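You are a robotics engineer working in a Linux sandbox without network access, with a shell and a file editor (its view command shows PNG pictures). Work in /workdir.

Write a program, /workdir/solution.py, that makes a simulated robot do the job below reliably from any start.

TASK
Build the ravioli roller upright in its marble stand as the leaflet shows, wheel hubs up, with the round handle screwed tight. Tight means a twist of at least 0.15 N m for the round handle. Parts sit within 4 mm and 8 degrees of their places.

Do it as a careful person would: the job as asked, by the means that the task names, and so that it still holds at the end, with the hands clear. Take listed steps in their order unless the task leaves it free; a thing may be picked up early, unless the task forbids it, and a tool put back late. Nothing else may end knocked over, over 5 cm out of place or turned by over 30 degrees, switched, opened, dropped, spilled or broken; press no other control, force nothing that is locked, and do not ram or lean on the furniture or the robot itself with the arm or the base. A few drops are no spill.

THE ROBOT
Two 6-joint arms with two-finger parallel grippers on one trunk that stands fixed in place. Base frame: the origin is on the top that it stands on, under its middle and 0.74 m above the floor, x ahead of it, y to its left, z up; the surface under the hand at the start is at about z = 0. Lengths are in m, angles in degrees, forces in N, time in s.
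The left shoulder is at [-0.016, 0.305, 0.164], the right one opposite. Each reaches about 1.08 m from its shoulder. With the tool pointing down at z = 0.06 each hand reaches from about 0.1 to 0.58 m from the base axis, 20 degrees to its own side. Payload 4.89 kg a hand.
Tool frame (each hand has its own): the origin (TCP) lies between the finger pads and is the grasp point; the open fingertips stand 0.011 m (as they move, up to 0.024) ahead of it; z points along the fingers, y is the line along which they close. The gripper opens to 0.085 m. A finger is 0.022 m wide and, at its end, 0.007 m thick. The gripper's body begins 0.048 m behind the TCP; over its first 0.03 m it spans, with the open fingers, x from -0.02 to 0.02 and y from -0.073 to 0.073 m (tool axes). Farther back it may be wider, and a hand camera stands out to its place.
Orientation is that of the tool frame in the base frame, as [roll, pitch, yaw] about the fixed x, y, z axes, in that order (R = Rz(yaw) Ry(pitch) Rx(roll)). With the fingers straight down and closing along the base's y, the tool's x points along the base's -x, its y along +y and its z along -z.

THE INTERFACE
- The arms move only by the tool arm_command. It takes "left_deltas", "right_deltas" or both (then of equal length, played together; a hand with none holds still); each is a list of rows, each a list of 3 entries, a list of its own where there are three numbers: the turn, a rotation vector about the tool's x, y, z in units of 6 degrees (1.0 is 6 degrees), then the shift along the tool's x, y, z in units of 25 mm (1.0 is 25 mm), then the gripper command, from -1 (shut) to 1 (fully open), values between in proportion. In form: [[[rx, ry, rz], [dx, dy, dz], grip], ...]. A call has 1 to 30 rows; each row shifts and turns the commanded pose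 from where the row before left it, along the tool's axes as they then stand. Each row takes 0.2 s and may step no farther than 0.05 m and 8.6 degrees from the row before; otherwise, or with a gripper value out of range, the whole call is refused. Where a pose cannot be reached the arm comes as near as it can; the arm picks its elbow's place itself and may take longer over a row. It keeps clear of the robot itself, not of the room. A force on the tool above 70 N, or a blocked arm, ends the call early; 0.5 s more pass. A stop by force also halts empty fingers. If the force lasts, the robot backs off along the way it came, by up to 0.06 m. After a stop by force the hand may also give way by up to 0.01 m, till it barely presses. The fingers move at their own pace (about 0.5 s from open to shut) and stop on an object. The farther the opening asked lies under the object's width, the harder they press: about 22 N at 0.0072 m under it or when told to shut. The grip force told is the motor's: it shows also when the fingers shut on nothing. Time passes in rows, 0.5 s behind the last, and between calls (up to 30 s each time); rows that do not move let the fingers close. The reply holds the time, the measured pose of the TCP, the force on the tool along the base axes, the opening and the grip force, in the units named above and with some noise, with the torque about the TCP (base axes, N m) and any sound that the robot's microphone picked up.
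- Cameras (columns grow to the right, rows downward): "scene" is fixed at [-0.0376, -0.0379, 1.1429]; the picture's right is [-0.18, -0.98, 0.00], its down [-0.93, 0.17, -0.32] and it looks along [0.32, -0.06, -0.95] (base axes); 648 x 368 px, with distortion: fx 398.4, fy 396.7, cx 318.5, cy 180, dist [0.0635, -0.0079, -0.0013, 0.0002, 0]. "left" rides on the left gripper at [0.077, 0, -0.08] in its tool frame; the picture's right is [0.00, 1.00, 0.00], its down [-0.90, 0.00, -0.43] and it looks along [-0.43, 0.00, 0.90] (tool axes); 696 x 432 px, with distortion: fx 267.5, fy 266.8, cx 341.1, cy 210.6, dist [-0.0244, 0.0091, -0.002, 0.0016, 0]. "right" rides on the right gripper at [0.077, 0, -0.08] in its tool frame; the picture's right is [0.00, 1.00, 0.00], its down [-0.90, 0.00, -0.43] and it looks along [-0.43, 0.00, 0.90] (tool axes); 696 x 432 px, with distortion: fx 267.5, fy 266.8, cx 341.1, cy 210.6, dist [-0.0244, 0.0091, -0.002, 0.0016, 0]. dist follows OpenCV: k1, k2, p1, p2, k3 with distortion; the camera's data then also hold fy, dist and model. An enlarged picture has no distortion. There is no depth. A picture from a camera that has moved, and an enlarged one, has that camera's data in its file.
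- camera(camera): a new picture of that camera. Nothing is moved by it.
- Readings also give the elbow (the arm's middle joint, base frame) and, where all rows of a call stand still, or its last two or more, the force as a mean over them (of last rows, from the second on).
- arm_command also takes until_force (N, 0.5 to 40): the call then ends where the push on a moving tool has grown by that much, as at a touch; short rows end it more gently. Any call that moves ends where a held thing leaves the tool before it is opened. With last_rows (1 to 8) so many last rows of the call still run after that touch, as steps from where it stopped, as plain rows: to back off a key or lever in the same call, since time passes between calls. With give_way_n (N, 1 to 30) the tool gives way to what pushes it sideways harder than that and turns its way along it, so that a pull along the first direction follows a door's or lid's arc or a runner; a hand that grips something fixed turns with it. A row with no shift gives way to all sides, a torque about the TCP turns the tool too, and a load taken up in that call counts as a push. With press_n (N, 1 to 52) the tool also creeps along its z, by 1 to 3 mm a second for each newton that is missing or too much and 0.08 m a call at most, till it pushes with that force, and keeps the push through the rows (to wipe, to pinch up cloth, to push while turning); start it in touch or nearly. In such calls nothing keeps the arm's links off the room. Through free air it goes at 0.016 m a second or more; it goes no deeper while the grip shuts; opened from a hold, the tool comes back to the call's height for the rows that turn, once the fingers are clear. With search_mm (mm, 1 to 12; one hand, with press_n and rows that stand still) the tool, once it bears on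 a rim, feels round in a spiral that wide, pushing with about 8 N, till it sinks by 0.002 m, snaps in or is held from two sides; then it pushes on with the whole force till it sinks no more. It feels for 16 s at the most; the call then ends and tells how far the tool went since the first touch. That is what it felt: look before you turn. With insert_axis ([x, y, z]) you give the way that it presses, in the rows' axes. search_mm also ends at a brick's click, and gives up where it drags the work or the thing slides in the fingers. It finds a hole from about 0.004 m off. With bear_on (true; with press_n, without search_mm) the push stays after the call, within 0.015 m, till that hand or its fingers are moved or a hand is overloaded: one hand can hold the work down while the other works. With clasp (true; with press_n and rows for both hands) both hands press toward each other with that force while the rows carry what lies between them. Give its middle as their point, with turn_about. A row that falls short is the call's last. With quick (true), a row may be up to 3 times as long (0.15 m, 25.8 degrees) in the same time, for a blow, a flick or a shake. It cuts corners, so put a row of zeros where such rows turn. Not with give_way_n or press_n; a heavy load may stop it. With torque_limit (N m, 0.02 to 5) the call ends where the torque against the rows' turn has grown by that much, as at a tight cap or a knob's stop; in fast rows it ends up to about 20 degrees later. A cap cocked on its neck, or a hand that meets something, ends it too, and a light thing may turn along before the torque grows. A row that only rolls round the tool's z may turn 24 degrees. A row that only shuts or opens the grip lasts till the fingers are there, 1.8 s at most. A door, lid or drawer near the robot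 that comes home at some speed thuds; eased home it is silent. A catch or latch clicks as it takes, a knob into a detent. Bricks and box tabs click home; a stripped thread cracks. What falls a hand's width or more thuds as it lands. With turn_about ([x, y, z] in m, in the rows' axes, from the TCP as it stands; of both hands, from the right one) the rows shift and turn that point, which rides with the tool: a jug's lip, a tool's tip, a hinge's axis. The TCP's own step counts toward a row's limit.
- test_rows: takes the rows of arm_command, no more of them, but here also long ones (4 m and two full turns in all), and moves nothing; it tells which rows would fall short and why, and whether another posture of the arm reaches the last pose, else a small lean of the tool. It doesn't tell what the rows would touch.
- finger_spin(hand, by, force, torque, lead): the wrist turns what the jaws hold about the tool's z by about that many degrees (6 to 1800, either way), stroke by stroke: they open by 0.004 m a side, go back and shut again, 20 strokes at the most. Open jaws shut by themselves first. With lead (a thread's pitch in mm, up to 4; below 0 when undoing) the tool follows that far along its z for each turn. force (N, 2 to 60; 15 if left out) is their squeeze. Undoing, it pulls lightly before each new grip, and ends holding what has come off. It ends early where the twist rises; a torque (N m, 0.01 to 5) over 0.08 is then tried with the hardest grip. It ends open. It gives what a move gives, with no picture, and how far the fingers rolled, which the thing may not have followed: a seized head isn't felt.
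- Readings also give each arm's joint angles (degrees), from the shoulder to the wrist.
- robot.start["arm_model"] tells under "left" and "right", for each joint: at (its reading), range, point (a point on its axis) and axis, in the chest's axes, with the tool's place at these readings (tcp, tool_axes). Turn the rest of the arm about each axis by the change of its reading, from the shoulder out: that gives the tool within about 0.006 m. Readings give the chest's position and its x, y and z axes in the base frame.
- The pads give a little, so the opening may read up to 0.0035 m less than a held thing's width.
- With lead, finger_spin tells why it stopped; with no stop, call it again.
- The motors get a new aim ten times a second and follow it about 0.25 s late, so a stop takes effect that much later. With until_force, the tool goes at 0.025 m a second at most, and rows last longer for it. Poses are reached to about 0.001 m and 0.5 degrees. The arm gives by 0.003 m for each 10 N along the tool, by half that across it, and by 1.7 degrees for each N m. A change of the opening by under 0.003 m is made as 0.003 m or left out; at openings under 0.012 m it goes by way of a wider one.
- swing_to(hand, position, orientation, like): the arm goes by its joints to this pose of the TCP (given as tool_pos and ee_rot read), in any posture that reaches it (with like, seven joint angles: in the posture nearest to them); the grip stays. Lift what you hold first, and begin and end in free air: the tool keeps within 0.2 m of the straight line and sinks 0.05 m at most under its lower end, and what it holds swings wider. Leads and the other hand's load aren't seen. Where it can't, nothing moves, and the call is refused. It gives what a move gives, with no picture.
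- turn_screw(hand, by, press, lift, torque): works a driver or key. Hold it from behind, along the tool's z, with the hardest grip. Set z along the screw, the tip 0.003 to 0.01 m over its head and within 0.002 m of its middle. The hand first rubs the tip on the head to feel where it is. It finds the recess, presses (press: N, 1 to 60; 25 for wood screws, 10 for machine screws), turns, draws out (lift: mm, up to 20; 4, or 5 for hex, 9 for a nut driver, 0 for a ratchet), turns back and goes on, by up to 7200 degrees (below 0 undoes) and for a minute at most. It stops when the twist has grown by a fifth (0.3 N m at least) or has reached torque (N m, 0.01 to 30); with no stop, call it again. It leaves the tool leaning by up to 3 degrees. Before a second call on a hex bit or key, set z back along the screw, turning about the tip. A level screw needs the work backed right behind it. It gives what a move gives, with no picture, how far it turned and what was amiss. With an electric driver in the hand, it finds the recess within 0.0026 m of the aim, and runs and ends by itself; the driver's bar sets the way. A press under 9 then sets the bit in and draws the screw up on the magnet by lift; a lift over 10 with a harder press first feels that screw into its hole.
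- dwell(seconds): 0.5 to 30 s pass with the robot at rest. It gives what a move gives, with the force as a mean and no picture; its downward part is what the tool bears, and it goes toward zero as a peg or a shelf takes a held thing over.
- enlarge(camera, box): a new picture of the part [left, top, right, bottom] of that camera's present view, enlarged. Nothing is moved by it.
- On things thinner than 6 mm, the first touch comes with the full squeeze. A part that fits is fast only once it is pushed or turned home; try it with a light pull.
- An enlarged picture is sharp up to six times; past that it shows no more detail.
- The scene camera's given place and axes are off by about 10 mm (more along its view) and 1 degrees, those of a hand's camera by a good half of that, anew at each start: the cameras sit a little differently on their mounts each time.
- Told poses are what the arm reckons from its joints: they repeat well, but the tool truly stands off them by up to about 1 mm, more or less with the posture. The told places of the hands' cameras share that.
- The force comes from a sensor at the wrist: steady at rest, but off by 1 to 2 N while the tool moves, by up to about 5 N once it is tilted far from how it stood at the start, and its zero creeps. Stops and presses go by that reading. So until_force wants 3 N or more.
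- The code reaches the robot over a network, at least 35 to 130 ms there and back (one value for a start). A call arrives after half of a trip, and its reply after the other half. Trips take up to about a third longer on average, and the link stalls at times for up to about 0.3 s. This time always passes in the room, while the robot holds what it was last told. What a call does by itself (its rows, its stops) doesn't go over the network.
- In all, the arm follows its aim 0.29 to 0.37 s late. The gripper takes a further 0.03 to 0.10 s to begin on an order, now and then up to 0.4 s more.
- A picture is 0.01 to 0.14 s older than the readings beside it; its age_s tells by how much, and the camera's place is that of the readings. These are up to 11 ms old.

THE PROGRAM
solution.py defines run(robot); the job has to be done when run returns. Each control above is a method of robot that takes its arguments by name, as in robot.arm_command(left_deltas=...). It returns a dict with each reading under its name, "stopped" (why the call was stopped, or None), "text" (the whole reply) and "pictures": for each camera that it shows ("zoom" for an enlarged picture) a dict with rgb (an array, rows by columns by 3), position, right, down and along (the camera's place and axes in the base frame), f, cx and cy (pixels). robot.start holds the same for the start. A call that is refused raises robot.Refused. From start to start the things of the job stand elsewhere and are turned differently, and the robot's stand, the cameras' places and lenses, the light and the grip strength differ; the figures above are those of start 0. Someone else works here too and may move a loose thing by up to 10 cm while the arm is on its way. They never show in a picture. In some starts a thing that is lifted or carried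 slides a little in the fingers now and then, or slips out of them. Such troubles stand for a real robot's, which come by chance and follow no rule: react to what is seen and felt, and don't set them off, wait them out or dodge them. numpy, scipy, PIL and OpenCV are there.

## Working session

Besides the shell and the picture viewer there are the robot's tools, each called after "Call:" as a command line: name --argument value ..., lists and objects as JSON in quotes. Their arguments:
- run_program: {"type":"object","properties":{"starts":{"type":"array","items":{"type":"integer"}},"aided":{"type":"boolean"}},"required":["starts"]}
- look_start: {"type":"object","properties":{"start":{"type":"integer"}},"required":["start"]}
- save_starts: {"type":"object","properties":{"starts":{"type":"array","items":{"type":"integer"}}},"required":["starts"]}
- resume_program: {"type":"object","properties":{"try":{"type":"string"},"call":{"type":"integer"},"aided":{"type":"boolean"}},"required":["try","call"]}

Start 0 reads:
time_s: 0.0
left_tool_pos: [0.4744, -0.0135, 0.2735]
left_ee_rot: [-180.0, 0.0, 180.0]
left_wrist_force: [0.0, 0.0, 0.0]
left_wrist_torque: [0.0, 0.0, 0.0]
left_opening: 0.0851
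left_finger_force: 0.1
left_joint angles: [33.4, 13.3, 0.0, 85.8, 99.1, 90.0, 33.4]
left_elbow: [0.1379, 0.36, 0.5778]
right_tool_pos: [0.5241, -0.5141, 0.3482]
right_ee_rot: [-180.0, 0.0, 180.0]
right_wrist_force: [0.0, 0.0, 0.0]
right_wrist_torque: [0.0, 0.0, 0.0]
right_opening: 0.0851
right_finger_force: 0.0
right_joint angles: [-27.9, -5.1, 0.0, 94.7, 89.6, 90.0, -27.9]
right_elbow: [0.03, -0.3959, 0.5871]
chest position: [-0.0001, -0.0, 0.1639]
chest axes: [[1.0, 0.0004, 0.0], [-0.0004, 1.0, 0.0], [0.0, 0.0, 1.0]]
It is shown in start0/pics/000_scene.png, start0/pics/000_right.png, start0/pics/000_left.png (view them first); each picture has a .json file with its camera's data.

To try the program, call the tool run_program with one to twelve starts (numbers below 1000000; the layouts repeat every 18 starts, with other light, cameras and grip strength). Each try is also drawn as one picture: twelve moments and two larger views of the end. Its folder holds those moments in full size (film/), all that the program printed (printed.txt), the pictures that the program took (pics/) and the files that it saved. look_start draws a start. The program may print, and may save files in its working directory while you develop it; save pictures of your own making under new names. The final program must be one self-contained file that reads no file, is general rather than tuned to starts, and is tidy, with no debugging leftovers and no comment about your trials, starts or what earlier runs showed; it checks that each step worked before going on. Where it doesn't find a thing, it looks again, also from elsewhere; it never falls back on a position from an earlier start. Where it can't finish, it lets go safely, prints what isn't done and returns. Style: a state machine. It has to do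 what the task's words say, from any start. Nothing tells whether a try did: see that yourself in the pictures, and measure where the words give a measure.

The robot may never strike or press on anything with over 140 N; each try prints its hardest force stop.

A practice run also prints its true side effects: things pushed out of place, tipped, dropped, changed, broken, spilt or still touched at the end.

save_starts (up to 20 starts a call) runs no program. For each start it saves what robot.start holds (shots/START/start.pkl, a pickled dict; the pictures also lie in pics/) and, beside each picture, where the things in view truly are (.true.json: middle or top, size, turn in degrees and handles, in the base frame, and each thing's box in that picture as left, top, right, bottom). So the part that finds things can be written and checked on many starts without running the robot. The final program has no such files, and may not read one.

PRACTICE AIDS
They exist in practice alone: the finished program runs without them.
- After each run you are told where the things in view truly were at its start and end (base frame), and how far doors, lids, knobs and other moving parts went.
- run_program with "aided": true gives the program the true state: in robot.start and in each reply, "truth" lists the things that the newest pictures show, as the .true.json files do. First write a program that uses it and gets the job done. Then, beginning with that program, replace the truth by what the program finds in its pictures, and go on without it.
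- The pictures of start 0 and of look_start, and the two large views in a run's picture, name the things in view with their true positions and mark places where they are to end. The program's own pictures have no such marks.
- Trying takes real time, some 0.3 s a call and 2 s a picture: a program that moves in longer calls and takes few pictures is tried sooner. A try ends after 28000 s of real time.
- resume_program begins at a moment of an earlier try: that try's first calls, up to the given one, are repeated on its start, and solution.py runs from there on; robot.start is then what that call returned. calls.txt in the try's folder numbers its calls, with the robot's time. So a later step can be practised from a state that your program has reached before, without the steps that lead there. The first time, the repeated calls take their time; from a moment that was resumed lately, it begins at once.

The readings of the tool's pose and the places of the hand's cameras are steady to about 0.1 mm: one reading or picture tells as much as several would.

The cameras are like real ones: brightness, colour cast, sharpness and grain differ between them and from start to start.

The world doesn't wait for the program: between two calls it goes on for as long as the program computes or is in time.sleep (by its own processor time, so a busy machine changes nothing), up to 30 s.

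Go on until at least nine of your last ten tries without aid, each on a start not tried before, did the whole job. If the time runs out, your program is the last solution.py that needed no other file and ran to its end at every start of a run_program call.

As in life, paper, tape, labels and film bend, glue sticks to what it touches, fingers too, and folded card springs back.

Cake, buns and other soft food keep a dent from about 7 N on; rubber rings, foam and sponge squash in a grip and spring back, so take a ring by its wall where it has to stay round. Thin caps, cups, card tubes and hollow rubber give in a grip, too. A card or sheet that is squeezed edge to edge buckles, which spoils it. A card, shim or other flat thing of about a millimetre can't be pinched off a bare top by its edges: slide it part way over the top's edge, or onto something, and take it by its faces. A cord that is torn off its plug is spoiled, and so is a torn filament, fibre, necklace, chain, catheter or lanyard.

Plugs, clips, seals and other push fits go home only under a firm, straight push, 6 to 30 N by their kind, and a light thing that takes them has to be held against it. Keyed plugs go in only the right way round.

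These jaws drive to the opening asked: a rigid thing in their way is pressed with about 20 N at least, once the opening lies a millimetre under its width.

```bash
cd /workdir; ls -laR . | head -50; cat start0/pics/*.json; nproc; free -g; python -V; pip list 2>/dev/null
```

```text
.:
total 16
drwxr-xr-x  4 agent agent 4096 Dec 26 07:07 .
drwxr-xr-x 22 root  root  4096 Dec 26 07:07 ..
drwxr-xr-x  2 agent agent 4096 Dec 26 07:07 pics
drwxr-xr-x  3 agent agent 4096 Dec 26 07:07 start0

./pics:
total 8
drwxr-xr-x 2 agent agent 4096 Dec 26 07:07 .
drwxr-xr-x 4 agent agent 4096 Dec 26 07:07 ..

./start0:
total 12
drwxr-xr-x 3 agent agent 4096 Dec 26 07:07 .
drwxr-xr-x 4 agent agent 4096 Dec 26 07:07 ..
drwxr-xr-x 2 agent agent 4096 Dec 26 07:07 pics

./start0/pics:
total 1152
drwxr-xr-x 2 agent agent   4096 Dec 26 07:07 .
drwxr-xr-x 3 agent agent   4096 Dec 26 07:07 ..
-rw-r--r-- 1 agent agent    275 Jan  1  1970 000_left.json
-rw-r--r-- 1 agent agent 354034 Jan  1  1970 000_left.png
-rw-r--r-- 1 agent agent    276 Jan  1  1970 000_right.json
-rw-r--r-- 1 agent agent 450423 Jan  1  1970 000_right.png
-rw-r--r-- 1 agent agent    279 Jan  1  1970 000_scene.json
-rw-r--r-- 1 agent agent 350164 Jan  1  1970 000_scene.png
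{"position": [0.3961, -0.0144, 0.353], "right": [-0.0005, 1.0, -0.0007], "down": [0.9023, 0.0008, 0.4312], "along": [0.4312, -0.0004, -0.9023], "f": 267.5, "cx": 341.1, "cy": 210.6, "fy": 266.8, "dist": [-0.0244, 0.0091, -0.002, 0.0016, 0], "model": "radial", "age_s": 0.046}{"position": [0.4465, -0.5144, 0.4278], "right": [-0.0005, 1.0, -0.0004], "down": [0.9021, 0.0006, 0.4317], "along": [0.4317, -0.0001, -0.9021], "f": 267.5, "cx": 341.1, "cy": 210.6, "fy": 266.8, "dist": [-0.0244, 0.0091, -0.002, 0.0016, 0], "model": "radial", "age_s": 0.029}{"position": [-0.0376, -0.0379, 1.1429], "right": [-0.1773, -0.9842, 0.0], "down": [-0.9312, 0.1677, -0.3237], "along": [0.3186, -0.0574, -0.9461], "f": 398.4, "cx": 318.5, "cy": 180.0, "fy": 396.7, "dist": [0.0635, -0.0079, -0.0013, 0.0002, 0], "model": "radial", "age_s": 0.03}2
               total        used        free      shared  buff/cache   available
Mem:               3           0           3           0           0           3
Swap:              0           0           0
Python 3.13.15
```

View /workdir/start0/pics/000_scene.png

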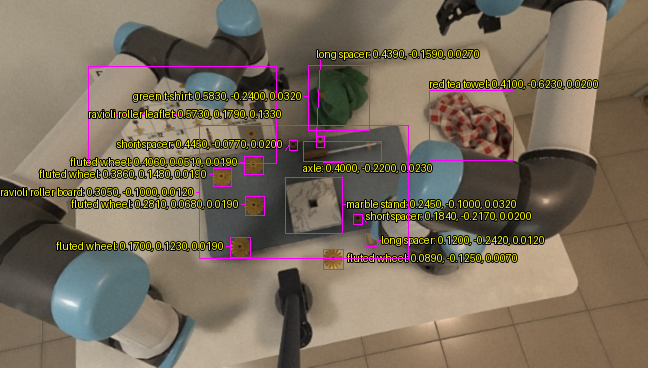

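View /workdir/start0/pics/000_right.png

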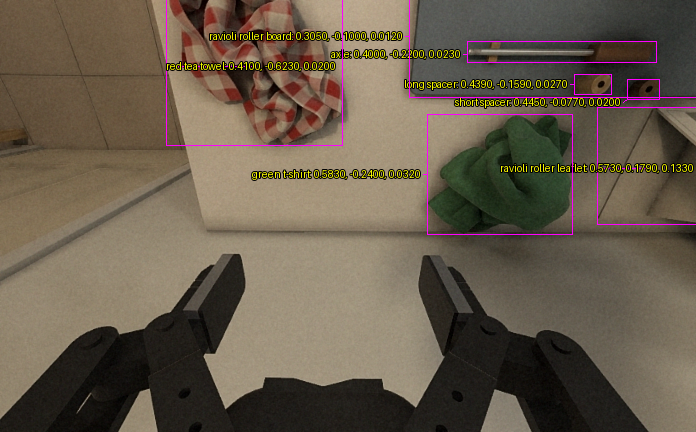

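View /workdir/start0/pics/000_left.png

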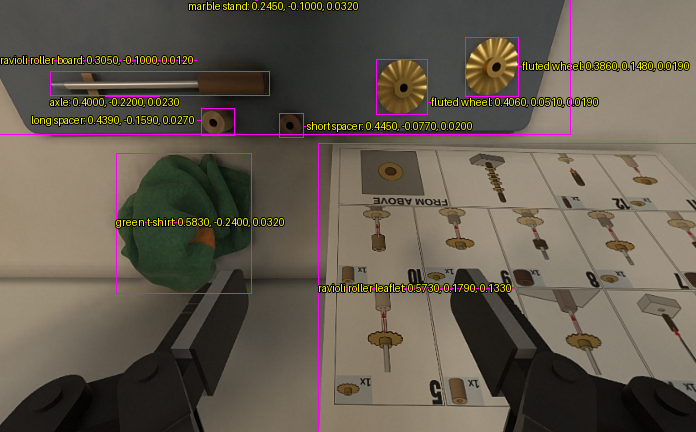

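Call:
save_starts --starts '[0,1,2,3,4,5,6,7,8,9,10,11,12,13,14,15,16,17]'

```text
shots/0: start.pkl, pics/000_scene.true.json, pics/000_right.true.json, pics/000_left.true.json
shots/1: start.pkl, pics/000_scene.true.json, pics/000_right.true.json, pics/000_left.true.json
shots/2: start.pkl, pics/000_scene.true.json, pics/000_right.true.json, pics/000_left.true.json
shots/3: start.pkl, pics/000_scene.true.json, pics/000_right.true.json, pics/000_left.true.json
shots/4: start.pkl, pics/000_scene.true.json, pics/000_right.true.json, pics/000_left.true.json
shots/5: start.pkl, pics/000_scene.true.json, pics/000_right.true.json, pics/000_left.true.json
shots/6: start.pkl, pics/000_scene.true.json, pics/000_right.true.json, pics/000_left.true.json
shots/7: start.pkl, pics/000_scene.true.json, pics/000_right.true.json, pics/000_left.true.json
shots/8: start.pkl, pics/000_scene.true.json, pics/000_right.true.json, pics/000_left.true.json
shots/9: start.pkl, pics/000_scene.true.json, pics/000_right.true.json, pics/000_left.true.json
shots/10: start.pkl, pics/000_scene.true.json, pics/000_right.true.json, pics/000_left.true.json
shots/11: start.pkl, pics/000_scene.true.json, pics/000_right.true.json, pics/000_left.true.json
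shots/12: start.pkl, pics/000_scene.true.json, pics/000_right.true.json, pics/000_left.true.json
shots/13: start.pkl, pics/000_scene.true.json, pics/000_right.true.json, pics/000_left.true.json
shots/14: start.pkl, pics/000_scene.true.json, pics/000_right.true.json, pics/000_left.true.json
shots/15: start.pkl, pics/000_scene.true.json, pics/000_right.true.json, pics/000_left.true.json
shots/16: start.pkl, pics/000_scene.true.json, pics/000_right.true.json, pics/000_left.true.json
shots/17: start.pkl, pics/000_scene.true.json, pics/000_right.true.json, pics/000_left.true.json
```

Call:
look_start --start 1

```text
time_s: 0.0
left_tool_pos: [0.6489, 0.3448, 0.3058]
left_ee_rot: [-180.0, 0.0, -180.0]
left_wrist_force: [0.0, 0.0, 0.0]
left_wrist_torque: [0.0, 0.0, 0.0]
left_opening: 0.0851
left_finger_force: 0.1
left_joint angles: [-5.8, 11.9, 0.0, 82.8, 94.7, 90.0, -5.8]
left_elbow: [0.1482, 0.422, 0.58]
right_tool_pos: [0.6447, -0.216, 0.265]
right_ee_rot: [-180.0, 0.0, -180.0]
right_wrist_force: [0.0, 0.0, 0.0]
right_wrist_torque: [0.0, 0.0, 0.0]
right_opening: 0.0851
right_finger_force: 0.0
right_joint angles: [6.7, 16.1, 0.0, 83.5, 99.6, 90.0, 6.7]
right_elbow: [0.1761, -0.3992, 0.5721]
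chest position: [-0.0001, -0.0001, 0.1641]
chest axes: [[1.0, 0.0, 0.0], [0.0, 1.0, 0.0], [0.0, 0.0, 1.0]]
pictures: runs/002_start1/pics/000_scene.png, runs/002_start1/pics/000_right.png, runs/002_start1/pics/000_left.png
```

```bash
cd /workdir; ls -R shots/0 runs; cat shots/0/pics/*.true.json; python -c "
import pickle
s=pickle.load(open('shots/0/start.pkl','rb'))
for k,v in s.items():
    if k=='pictures':
        for c,p in v.items(): print(c,{a:(b if a!='rgb' else b.shape) for a,b in p.items()})
    else: print(k,':',v)
"; python -c "import cv2,scipy,numpy;print(cv2.__version__,scipy.__version__,numpy.__version__)"; python -c "import matplotlib; print(matplotlib.__version__)"; python -c "import torch"; python -c "import sklearn"; which gcc g++
```

```text
runs:
002_start1

runs/002_start1:
pics

runs/002_start1/pics:
000_left.json
000_left.png
000_right.json
000_right.png
000_scene.json
000_scene.png

shots/0:
pics
start.pkl

shots/0/pics:
000_left.json
000_left.png
000_left.true.json
000_right.json
000_right.png
000_right.true.json
000_scene.json
000_scene.png
000_scene.true.json
{"time_s": 0.0, "things": [{"name": "marble stand", "centre": [0.245, -0.1, 0.032], "size": [0.136, 0.136, 0.04], "yaw": -90.0, "tilt": 0, "foot_top_z": [0.012, 0.052], "box": [188, -15, 326, -12]}, {"name": "axle", "centre": [0.4, -0.22, 0.023], "size": [0.022, 0.022, 0.24], "yaw": 83.0, "tilt": 90, "foot_top_z": [0.012, 0.034], "box": [50, 71, 269, 95]}, {"name": "fluted wheel", "centre": [0.089, -0.125, 0.007], "size": [0.056, 0.056, 0.013], "yaw": -3.0, "tilt": 0, "foot_top_z": [0.0, 0.013]}, {"name": "long spacer", "centre": [0.12, -0.242, 0.012], "size": [0.025, 0.025, 0.03], "yaw": 95.0, "tilt": 90, "foot_top_z": [-0.005, 0.028]}, {"name": "fluted wheel", "centre": [0.17, 0.123,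 0.019], "size": [0.056, 0.056, 0.013], "yaw": 64.0, "tilt": 0, "foot_top_z": [0.012, 0.025]}, {"name": "short spacer", "centre": [0.184, -0.217, 0.02], "size": [0.025, 0.025, 0.016], "yaw": -36.0, "tilt": 0, "foot_top_z": [0.012, 0.028]}, {"name": "fluted wheel", "centre": [0.281, 0.068, 0.019], "size": [0.056, 0.056, 0.013], "yaw": -56.0, "tilt": 0, "foot_top_z": [0.012, 0.025]}, {"name": "short spacer", "centre": [0.445, -0.077, 0.02], "size": [0.025, 0.025, 0.016], "yaw": -111.0, "tilt": 0, "foot_top_z": [0.012, 0.028], "box": [279, 113, 303, 137]}, {"name": "fluted wheel", "centre": [0.386, 0.148, 0.019], "size": [0.056, 0.056, 0.013], "yaw": 70.0, "tilt": 0, "foot_top_z": [0.012, 0.025], "box": [465, 37, 518, 96]}, {"name": "long spacer", "centre": [0.439, -0.159, 0.027], "size": [0.025, 0.025, 0.03], "yaw": 17.0, "tilt": 0, "foot_top_z": [0.012, 0.042], "box": [201, 108, 234, 135]}, {"name": "fluted wheel", "centre": [0.406, 0.051, 0.019], "size": [0.056, 0.056, 0.013], "yaw": 107.0, "tilt": 0, "foot_top_z": [0.012, 0.025], "box": [376, 59, 427, 114]}, {"name": "ravioli roller leaflet", "centre": [0.573, 0.179, 0.133], "size": [0.42, 0.193, 0.265], "yaw": -92.0, "tilt": 0, "foot_top_z": [0.0, 0.265], "box": [318, 143, 708, 437]}, {"name": "ravioli roller board", "centre": [0.305, -0.1, 0.012], "size": [0.62, 0.3, 0.023], "yaw": -90.0, "tilt": 0, "foot_top_z": [0.0, 0.023], "box": [-23, -18, 570, 134]}, {"name": "green t-shirt", "centre": [0.583, -0.24, 0.032], "corners": [[0.482, -0.189, 0.004], [0.631, -0.358, 0.008], [0.682, -0.285, 0.002], [0.512, -0.141, 0.004]], "top_z": 0.111, "own_corners": [[0.504, -0.245, 0.001], [0.576, -0.236, 0.001], [0.632, -0.339, 0.001], [0.528, -0.164, 0.001]], "lies_open": 0.21, "neck": [0.667, -0.263, 0.005], "box": [116, 153, 251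, 293]}, {"name": "red tea towel", "centre": [0.41, -0.623, 0.02], "corners": [[0.272, -0.587, 0.001], [0.306, -0.716, 0.013], [0.528, -0.633, 0.003], [0.482, -0.511, 0.026]], "top_z": 0.065, "own_corners": [[0.519, -0.547, 0.001], [0.467, -0.646, 0.001], [0.463, -0.658, 0.013], [0.324, -0.585, 0.006]], "lies_open": 0.22}]}{"time_s": 0.0, "things": [{"name": "marble stand", "centre": [0.245, -0.1, 0.032], "size": [0.136, 0.136, 0.04], "yaw": -90.0, "tilt": 0, "foot_top_z": [0.012, 0.052]}, {"name": "axle", "centre": [0.4, -0.22, 0.023], "size": [0.022, 0.022, 0.24], "yaw": 83.0, "tilt": 90, "foot_top_z": [0.012, 0.034], "box": [467, 41, 656, 62]}, {"name": "fluted wheel", "centre": [0.089, -0.125, 0.007], "size": [0.056, 0.056, 0.013], "yaw": -3.0, "tilt": 0, "foot_top_z": [0.0, 0.013]}, {"name": "long spacer", "centre": [0.12, -0.242, 0.012], "size": [0.025, 0.025, 0.03], "yaw": 95.0, "tilt": 90, "foot_top_z": [-0.005, 0.028]}, {"name": "fluted wheel", "centre": [0.17, 0.123, 0.019], "size": [0.056, 0.056, 0.013], "yaw": 64.0, "tilt": 0, "foot_top_z": [0.012, 0.025]}, {"name": "short spacer", "centre": [0.184, -0.217, 0.02], "size": [0.025, 0.025, 0.016], "yaw": -36.0, "tilt": 0, "foot_top_z": [0.012, 0.028]}, {"name": "fluted wheel", "centre": [0.281, 0.068, 0.019], "size": [0.056, 0.056, 0.013], "yaw": -56.0, "tilt": 0, "foot_top_z": [0.012, 0.025]}, {"name": "short spacer", "centre": [0.445, -0.077, 0.02], "size": [0.025, 0.025, 0.016], "yaw": -111.0, "tilt": 0, "foot_top_z": [0.012, 0.028], "box": [627, 79, 659, 99]}, {"name": "fluted wheel", "centre": [0.386, 0.148, 0.019], "size": [0.056, 0.056, 0.013], "yaw": 70.0, "tilt": 0, "foot_top_z": [0.012, 0.025]}, {"name": "long spacer", "centre": [0.439, -0.159, 0.027], "size": [0.025, 0.025, 0.03], "yaw": 17.0, "tilt":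 0, "foot_top_z": [0.012, 0.042], "box": [574, 74, 611, 94]}, {"name": "fluted wheel", "centre": [0.406, 0.051, 0.019], "size": [0.056, 0.056, 0.013], "yaw": 107.0, "tilt": 0, "foot_top_z": [0.012, 0.025]}, {"name": "ravioli roller leaflet", "centre": [0.573, 0.179, 0.133], "size": [0.42, 0.193, 0.265], "yaw": -92.0, "tilt": 0, "foot_top_z": [0.0, 0.265], "box": [597, 107, 706, 224]}, {"name": "ravioli roller board", "centre": [0.305, -0.1, 0.012], "size": [0.62, 0.3, 0.023], "yaw": -90.0, "tilt": 0, "foot_top_z": [0.0, 0.023], "box": [409, -20, 711, 97]}, {"name": "green t-shirt", "centre": [0.583, -0.24, 0.032], "corners": [[0.482, -0.189, 0.004], [0.631, -0.358, 0.008], [0.682, -0.285, 0.002], [0.512, -0.141, 0.004]], "top_z": 0.111, "own_corners": [[0.504, -0.245, 0.001], [0.576, -0.236, 0.001], [0.632, -0.339, 0.001], [0.528, -0.164, 0.001]], "lies_open": 0.21, "neck": [0.667, -0.263, 0.005], "box": [427, 114, 572, 234]}, {"name": "red tea towel", "centre": [0.41, -0.623, 0.02], "corners": [[0.272, -0.587, 0.001], [0.306, -0.716, 0.013], [0.528, -0.633, 0.003], [0.482, -0.511, 0.026]], "top_z": 0.065, "own_corners": [[0.519, -0.547, 0.001], [0.467, -0.646, 0.001], [0.463, -0.658, 0.013], [0.324, -0.585, 0.006]], "lies_open": 0.22, "box": [166, -16, 342, 145]}]}{"time_s": 0.0, "things": [{"name": "marble stand", "centre": [0.245, -0.1, 0.032], "size": [0.136, 0.136, 0.04], "yaw": -90.0, "tilt": 0, "foot_top_z": [0.012, 0.052], "box": [285, 177, 342, 233]}, {"name": "axle", "centre": [0.4, -0.22, 0.023], "size": [0.022, 0.022, 0.24], "yaw": 83.0, "tilt": 90, "foot_top_z": [0.012, 0.034], "box": [303, 141, 381, 161]}, {"name": "fluted wheel", "centre": [0.089, -0.125, 0.007], "size": [0.056, 0.056, 0.013], "yaw": -3.0, "tilt": 0, "foot_top_z": [0.0, 0.013], "box": [323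, 249, 343, 269]}, {"name": "long spacer", "centre": [0.12, -0.242, 0.012], "size": [0.025, 0.025, 0.03], "yaw": 95.0, "tilt": 90, "foot_top_z": [-0.005, 0.028], "box": [365, 233, 377, 246]}, {"name": "fluted wheel", "centre": [0.17, 0.123, 0.019], "size": [0.056, 0.056, 0.013], "yaw": 64.0, "tilt": 0, "foot_top_z": [0.012, 0.025], "box": [230, 237, 250, 257]}, {"name": "short spacer", "centre": [0.184, -0.217, 0.02], "size": [0.025, 0.025, 0.016], "yaw": -36.0, "tilt": 0, "foot_top_z": [0.012, 0.028], "box": [353, 214, 362, 224]}, {"name": "fluted wheel", "centre": [0.281, 0.068, 0.019], "size": [0.056, 0.056, 0.013], "yaw": -56.0, "tilt": 0, "foot_top_z": [0.012, 0.025], "box": [245, 196, 264, 215]}, {"name": "short spacer", "centre": [0.445, -0.077, 0.02], "size": [0.025, 0.025, 0.016], "yaw": -111.0, "tilt": 0, "foot_top_z": [0.012, 0.028], "box": [289, 140, 297, 150]}, {"name": "fluted wheel", "centre": [0.386, 0.148, 0.019], "size": [0.056, 0.056, 0.013], "yaw": 70.0, "tilt": 0, "foot_top_z": [0.012, 0.025], "box": [213, 168, 231, 186]}, {"name": "long spacer", "centre": [0.439, -0.159, 0.027], "size": [0.025, 0.025, 0.03], "yaw": 17.0, "tilt": 0, "foot_top_z": [0.012, 0.042], "box": [316, 136, 324, 147]}, {"name": "fluted wheel", "centre": [0.406, 0.051, 0.019], "size": [0.056, 0.056, 0.013], "yaw": 107.0, "tilt": 0, "foot_top_z": [0.012, 0.025], "box": [244, 156, 263, 174]}, {"name": "ravioli roller leaflet", "centre": [0.573, 0.179, 0.133], "size": [0.42, 0.193, 0.265], "yaw": -92.0, "tilt": 0, "foot_top_z": [0.0, 0.265], "box": [88, 66, 276, 163]}, {"name": "ravioli roller board", "centre": [0.305, -0.1, 0.012], "size": [0.62, 0.3, 0.023], "yaw": -90.0, "tilt": 0, "foot_top_z": [0.0, 0.023], "box": [199, 125, 408, 258]}, {"name": "green t-shirt", "centre": [0.583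, -0.24, 0.032], "corners": [[0.482, -0.189, 0.004], [0.631, -0.358, 0.008], [0.682, -0.285, 0.002], [0.512, -0.141, 0.004]], "top_z": 0.111, "own_corners": [[0.504, -0.245, 0.001], [0.576, -0.236, 0.001], [0.632, -0.339, 0.001], [0.528, -0.164, 0.001]], "lies_open": 0.21, "neck": [0.667, -0.263, 0.005], "box": [308, 65, 369, 130]}, {"name": "red tea towel", "centre": [0.41, -0.623, 0.02], "corners": [[0.272, -0.587, 0.001], [0.306, -0.716, 0.013], [0.528, -0.633, 0.003], [0.482, -0.511, 0.026]], "top_z": 0.065, "own_corners": [[0.519, -0.547, 0.001], [0.467, -0.646, 0.001], [0.463, -0.658, 0.013], [0.324, -0.585, 0.006]], "lies_open": 0.22, "box": [429, 90, 513, 160]}]}stopped : None
text : time_s: 0.0
left_tool_pos: [0.4744, -0.0135, 0.2735]
left_ee_rot: [-180.0, 0.0, 180.0]
left_wrist_force: [0.0, 0.0, 0.0]
left_wrist_torque: [0.0, 0.0, 0.0]
left_opening: 0.0851
left_finger_force: 0.1
left_joint angles: [33.4, 13.3, 0.0, 85.8, 99.1, 90.0, 33.4]
left_elbow: [0.1379, 0.36, 0.5778]
right_tool_pos: [0.5241, -0.5141, 0.3482]
right_ee_rot: [-180.0, 0.0, 180.0]
right_wrist_force: [0.0, 0.0, 0.0]
right_wrist_torque: [0.0, 0.0, 0.0]
right_opening: 0.0851
right_finger_force: 0.0
right_joint angles: [-27.9, -5.1, 0.0, 94.7, 89.6, 90.0, -27.9]
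right_elbow: [0.03, -0.3959, 0.5871]
chest position: [-0.0001, -0.0, 0.1639]
chest axes: [[1.0, 0.0004, 0.0], [-0.0004, 1.0, 0.0], [0.0, 0.0, 1.0]]
time_s : 0.0
left_tool_pos : [0.4744, -0.0135, 0.2735]
left_ee_rot : [-180.0, 0.0, 180.0]
left_wrist_force : [0.0, 0.0, 0.0]
left_wrist_torque : [0.0, 0.0, 0.0]
left_opening : 0.0851
left_finger_force : 0.1
left_joint angles : [33.4, 13.3, 0.0, 85.8, 99.1, 90.0, 33.4]
left_elbow : [0.1379, 0.36, 0.5778]
right_tool_pos : [0.5241, -0.5141, 0.3482]
right_ee_rot : [-180.0, 0.0, 180.0]
right_wrist_force : [0.0, 0.0, 0.0]
right_wrist_torque : [0.0, 0.0, 0.0]
right_opening : 0.0851
right_finger_force : 0.0
right_joint angles : [-27.9, -5.1, 0.0, 94.7, 89.6, 90.0, -27.9]
right_elbow : [0.03, -0.3959, 0.5871]
chest position : [-0.0001, -0.0, 0.1639]
chest axes : [[1.0, 0.0004, 0.0], [-0.0004, 1.0, 0.0], [0.0, 0.0, 1.0]]
scene {'position': array([-0.0376, -0.0379,  1.1429]), 'right': array([-0.1773, -0.9842,  0.    ]), 'down': array([-0.9312,  0.1677, -0.3237]), 'along': array([ 0.3186, -0.0574, -0.9461]), 'f': 398.4, 'cx': 318.5, 'cy': 180.0, 'fy': 396.7, 'dist': array([ 0.0635, -0.0079, -0.0013,  0.0002,  0.    ]), 'model': 'radial', 'age_s': 0.03, 'rgb': (368, 648, 3)}
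right {'position': array([ 0.4465, -0.5144,  0.4278]), 'right': array([-5.e-04,  1.e+00, -4.e-04]), 'down': array([9.021e-01, 6.000e-04, 4.317e-01]), 'along': array([ 4.317e-01, -1.000e-04, -9.021e-01]), 'f': 267.5, 'cx': 341.1, 'cy': 210.6, 'fy': 266.8, 'dist': array([-0.0244,  0.0091, -0.002 ,  0.0016,  0.    ]), 'model': 'radial', 'age_s': 0.029, 'rgb': (432, 696, 3)}
left {'position': array([ 0.3961, -0.0144,  0.353 ]), 'right': array([-5.e-04,  1.e+00, -7.e-04]), 'down': array([9.023e-01, 8.000e-04, 4.312e-01]), 'along': array([ 4.312e-01, -4.000e-04, -9.023e-01]), 'f': 267.5, 'cx': 341.1, 'cy': 210.6, 'fy': 266.8, 'dist': array([-0.0244,  0.0091, -0.002 ,  0.0016,  0.    ]), 'model': 'radial', 'age_s': 0.046, 'rgb': (432, 696, 3)}
arm_model : {'left': {'at': [33.4, 13.3, 0.0, 85.81, 99.1, 89.99, 33.41], 'range': [[-170.0, 170.0], [-95.0, 112.0], [0.0, 0.0], [2.0, 164.0], [-66.0, 273.0], [-170.0, 170.0], [-175.0, 175.0]], 'point': [[0.06, 0.42, 0.0], [-0.016, 0.3048, 0.0], [-0.016, 0.3048, 0.0], [0.1378, 0.3603, 0.4136], [0.4609, 0.1473, 0.3516], [0.391, 0.0413, 0.3516], [0.4745, -0.0138, 0.2516]], 'axis': [[0.0, 0.0, -1.0], [0.5505, 0.8349, 0.0], [0.0, 0.0, 0.0], [0.5505, 0.8349, 0.0], [-0.5505, -0.8349, 0.0], [0.8349, -0.5505, -0.0002], [0.0002, 0.0001, 1.0]], 'slides': [False, False, False, False, False, False, False], 'tcp': [0.4744, -0.0138, 0.1095], 'tool_axes': [[-1.0, -0.0002, 0.0002], [-0.0002, 1.0, -0.0001], [-0.0002, -0.0001, -1.0]]}, 'right': {'at': [-27.94, -5.13, 0.0, 94.69, 89.58, 89.99, -27.95], 'range': [[-170.0, 170.0], [-95.0, 112.0], [0.0, 0.0], [2.0, 164.0], [-66.0, 273.0], [-170.0, 170.0], [-175.0, 175.0]], 'point': [[0.06, -0.42, 0.0], [0.1247, -0.2981, 0.0], [0.1247, -0.2981, 0.0], [0.0297, -0.396, 0.4233], [0.376, -0.5797, 0.4263], [0.4355,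 -0.4675, 0.4263], [0.5239, -0.5143, 0.3263]], 'axis': [[0.0, 0.0, 1.0], [0.4686, 0.8834, 0.0], [0.0, 0.0, 0.0], [0.4686, 0.8834, 0.0], [-0.4686, -0.8834, 0.0], [-0.8834, 0.4686, -0.0002], [0.0003, 0.0001, -1.0]], 'slides': [False, False, False, False, False, False, False], 'tcp': [0.5239, -0.5143, 0.1843], 'tool_axes': [[-1.0, -0.0001, -0.0003], [-0.0001, 1.0, 0.0001], [0.0003, 0.0001, -1.0]]}}
4.12.0 1.16.1 2.3.5Traceback (most recent call last):
  File "<string>", line 1, in <module>
    import matplotlib; print(matplotlib.__version__)
    ^^^^^^^^^^^^^^^^^
ModuleNotFoundError: No module named 'matplotlib'
Traceback (most recent call last):
  File "<string>", line 1, in <module>
    import torch
ModuleNotFoundError: No module named 'torch'
Traceback (most recent call last):
  File "<string>", line 1, in <module>
    import sklearn
ModuleNotFoundError: No module named 'sklearn'
which: no gcc in (/usr/local/sbin:/usr/local/bin:/usr/sbin:/usr/bin:/sbin:/bin)
which: no g++ in (/usr/local/sbin:/usr/local/bin:/usr/sbin:/usr/bin:/sbin:/bin)
```

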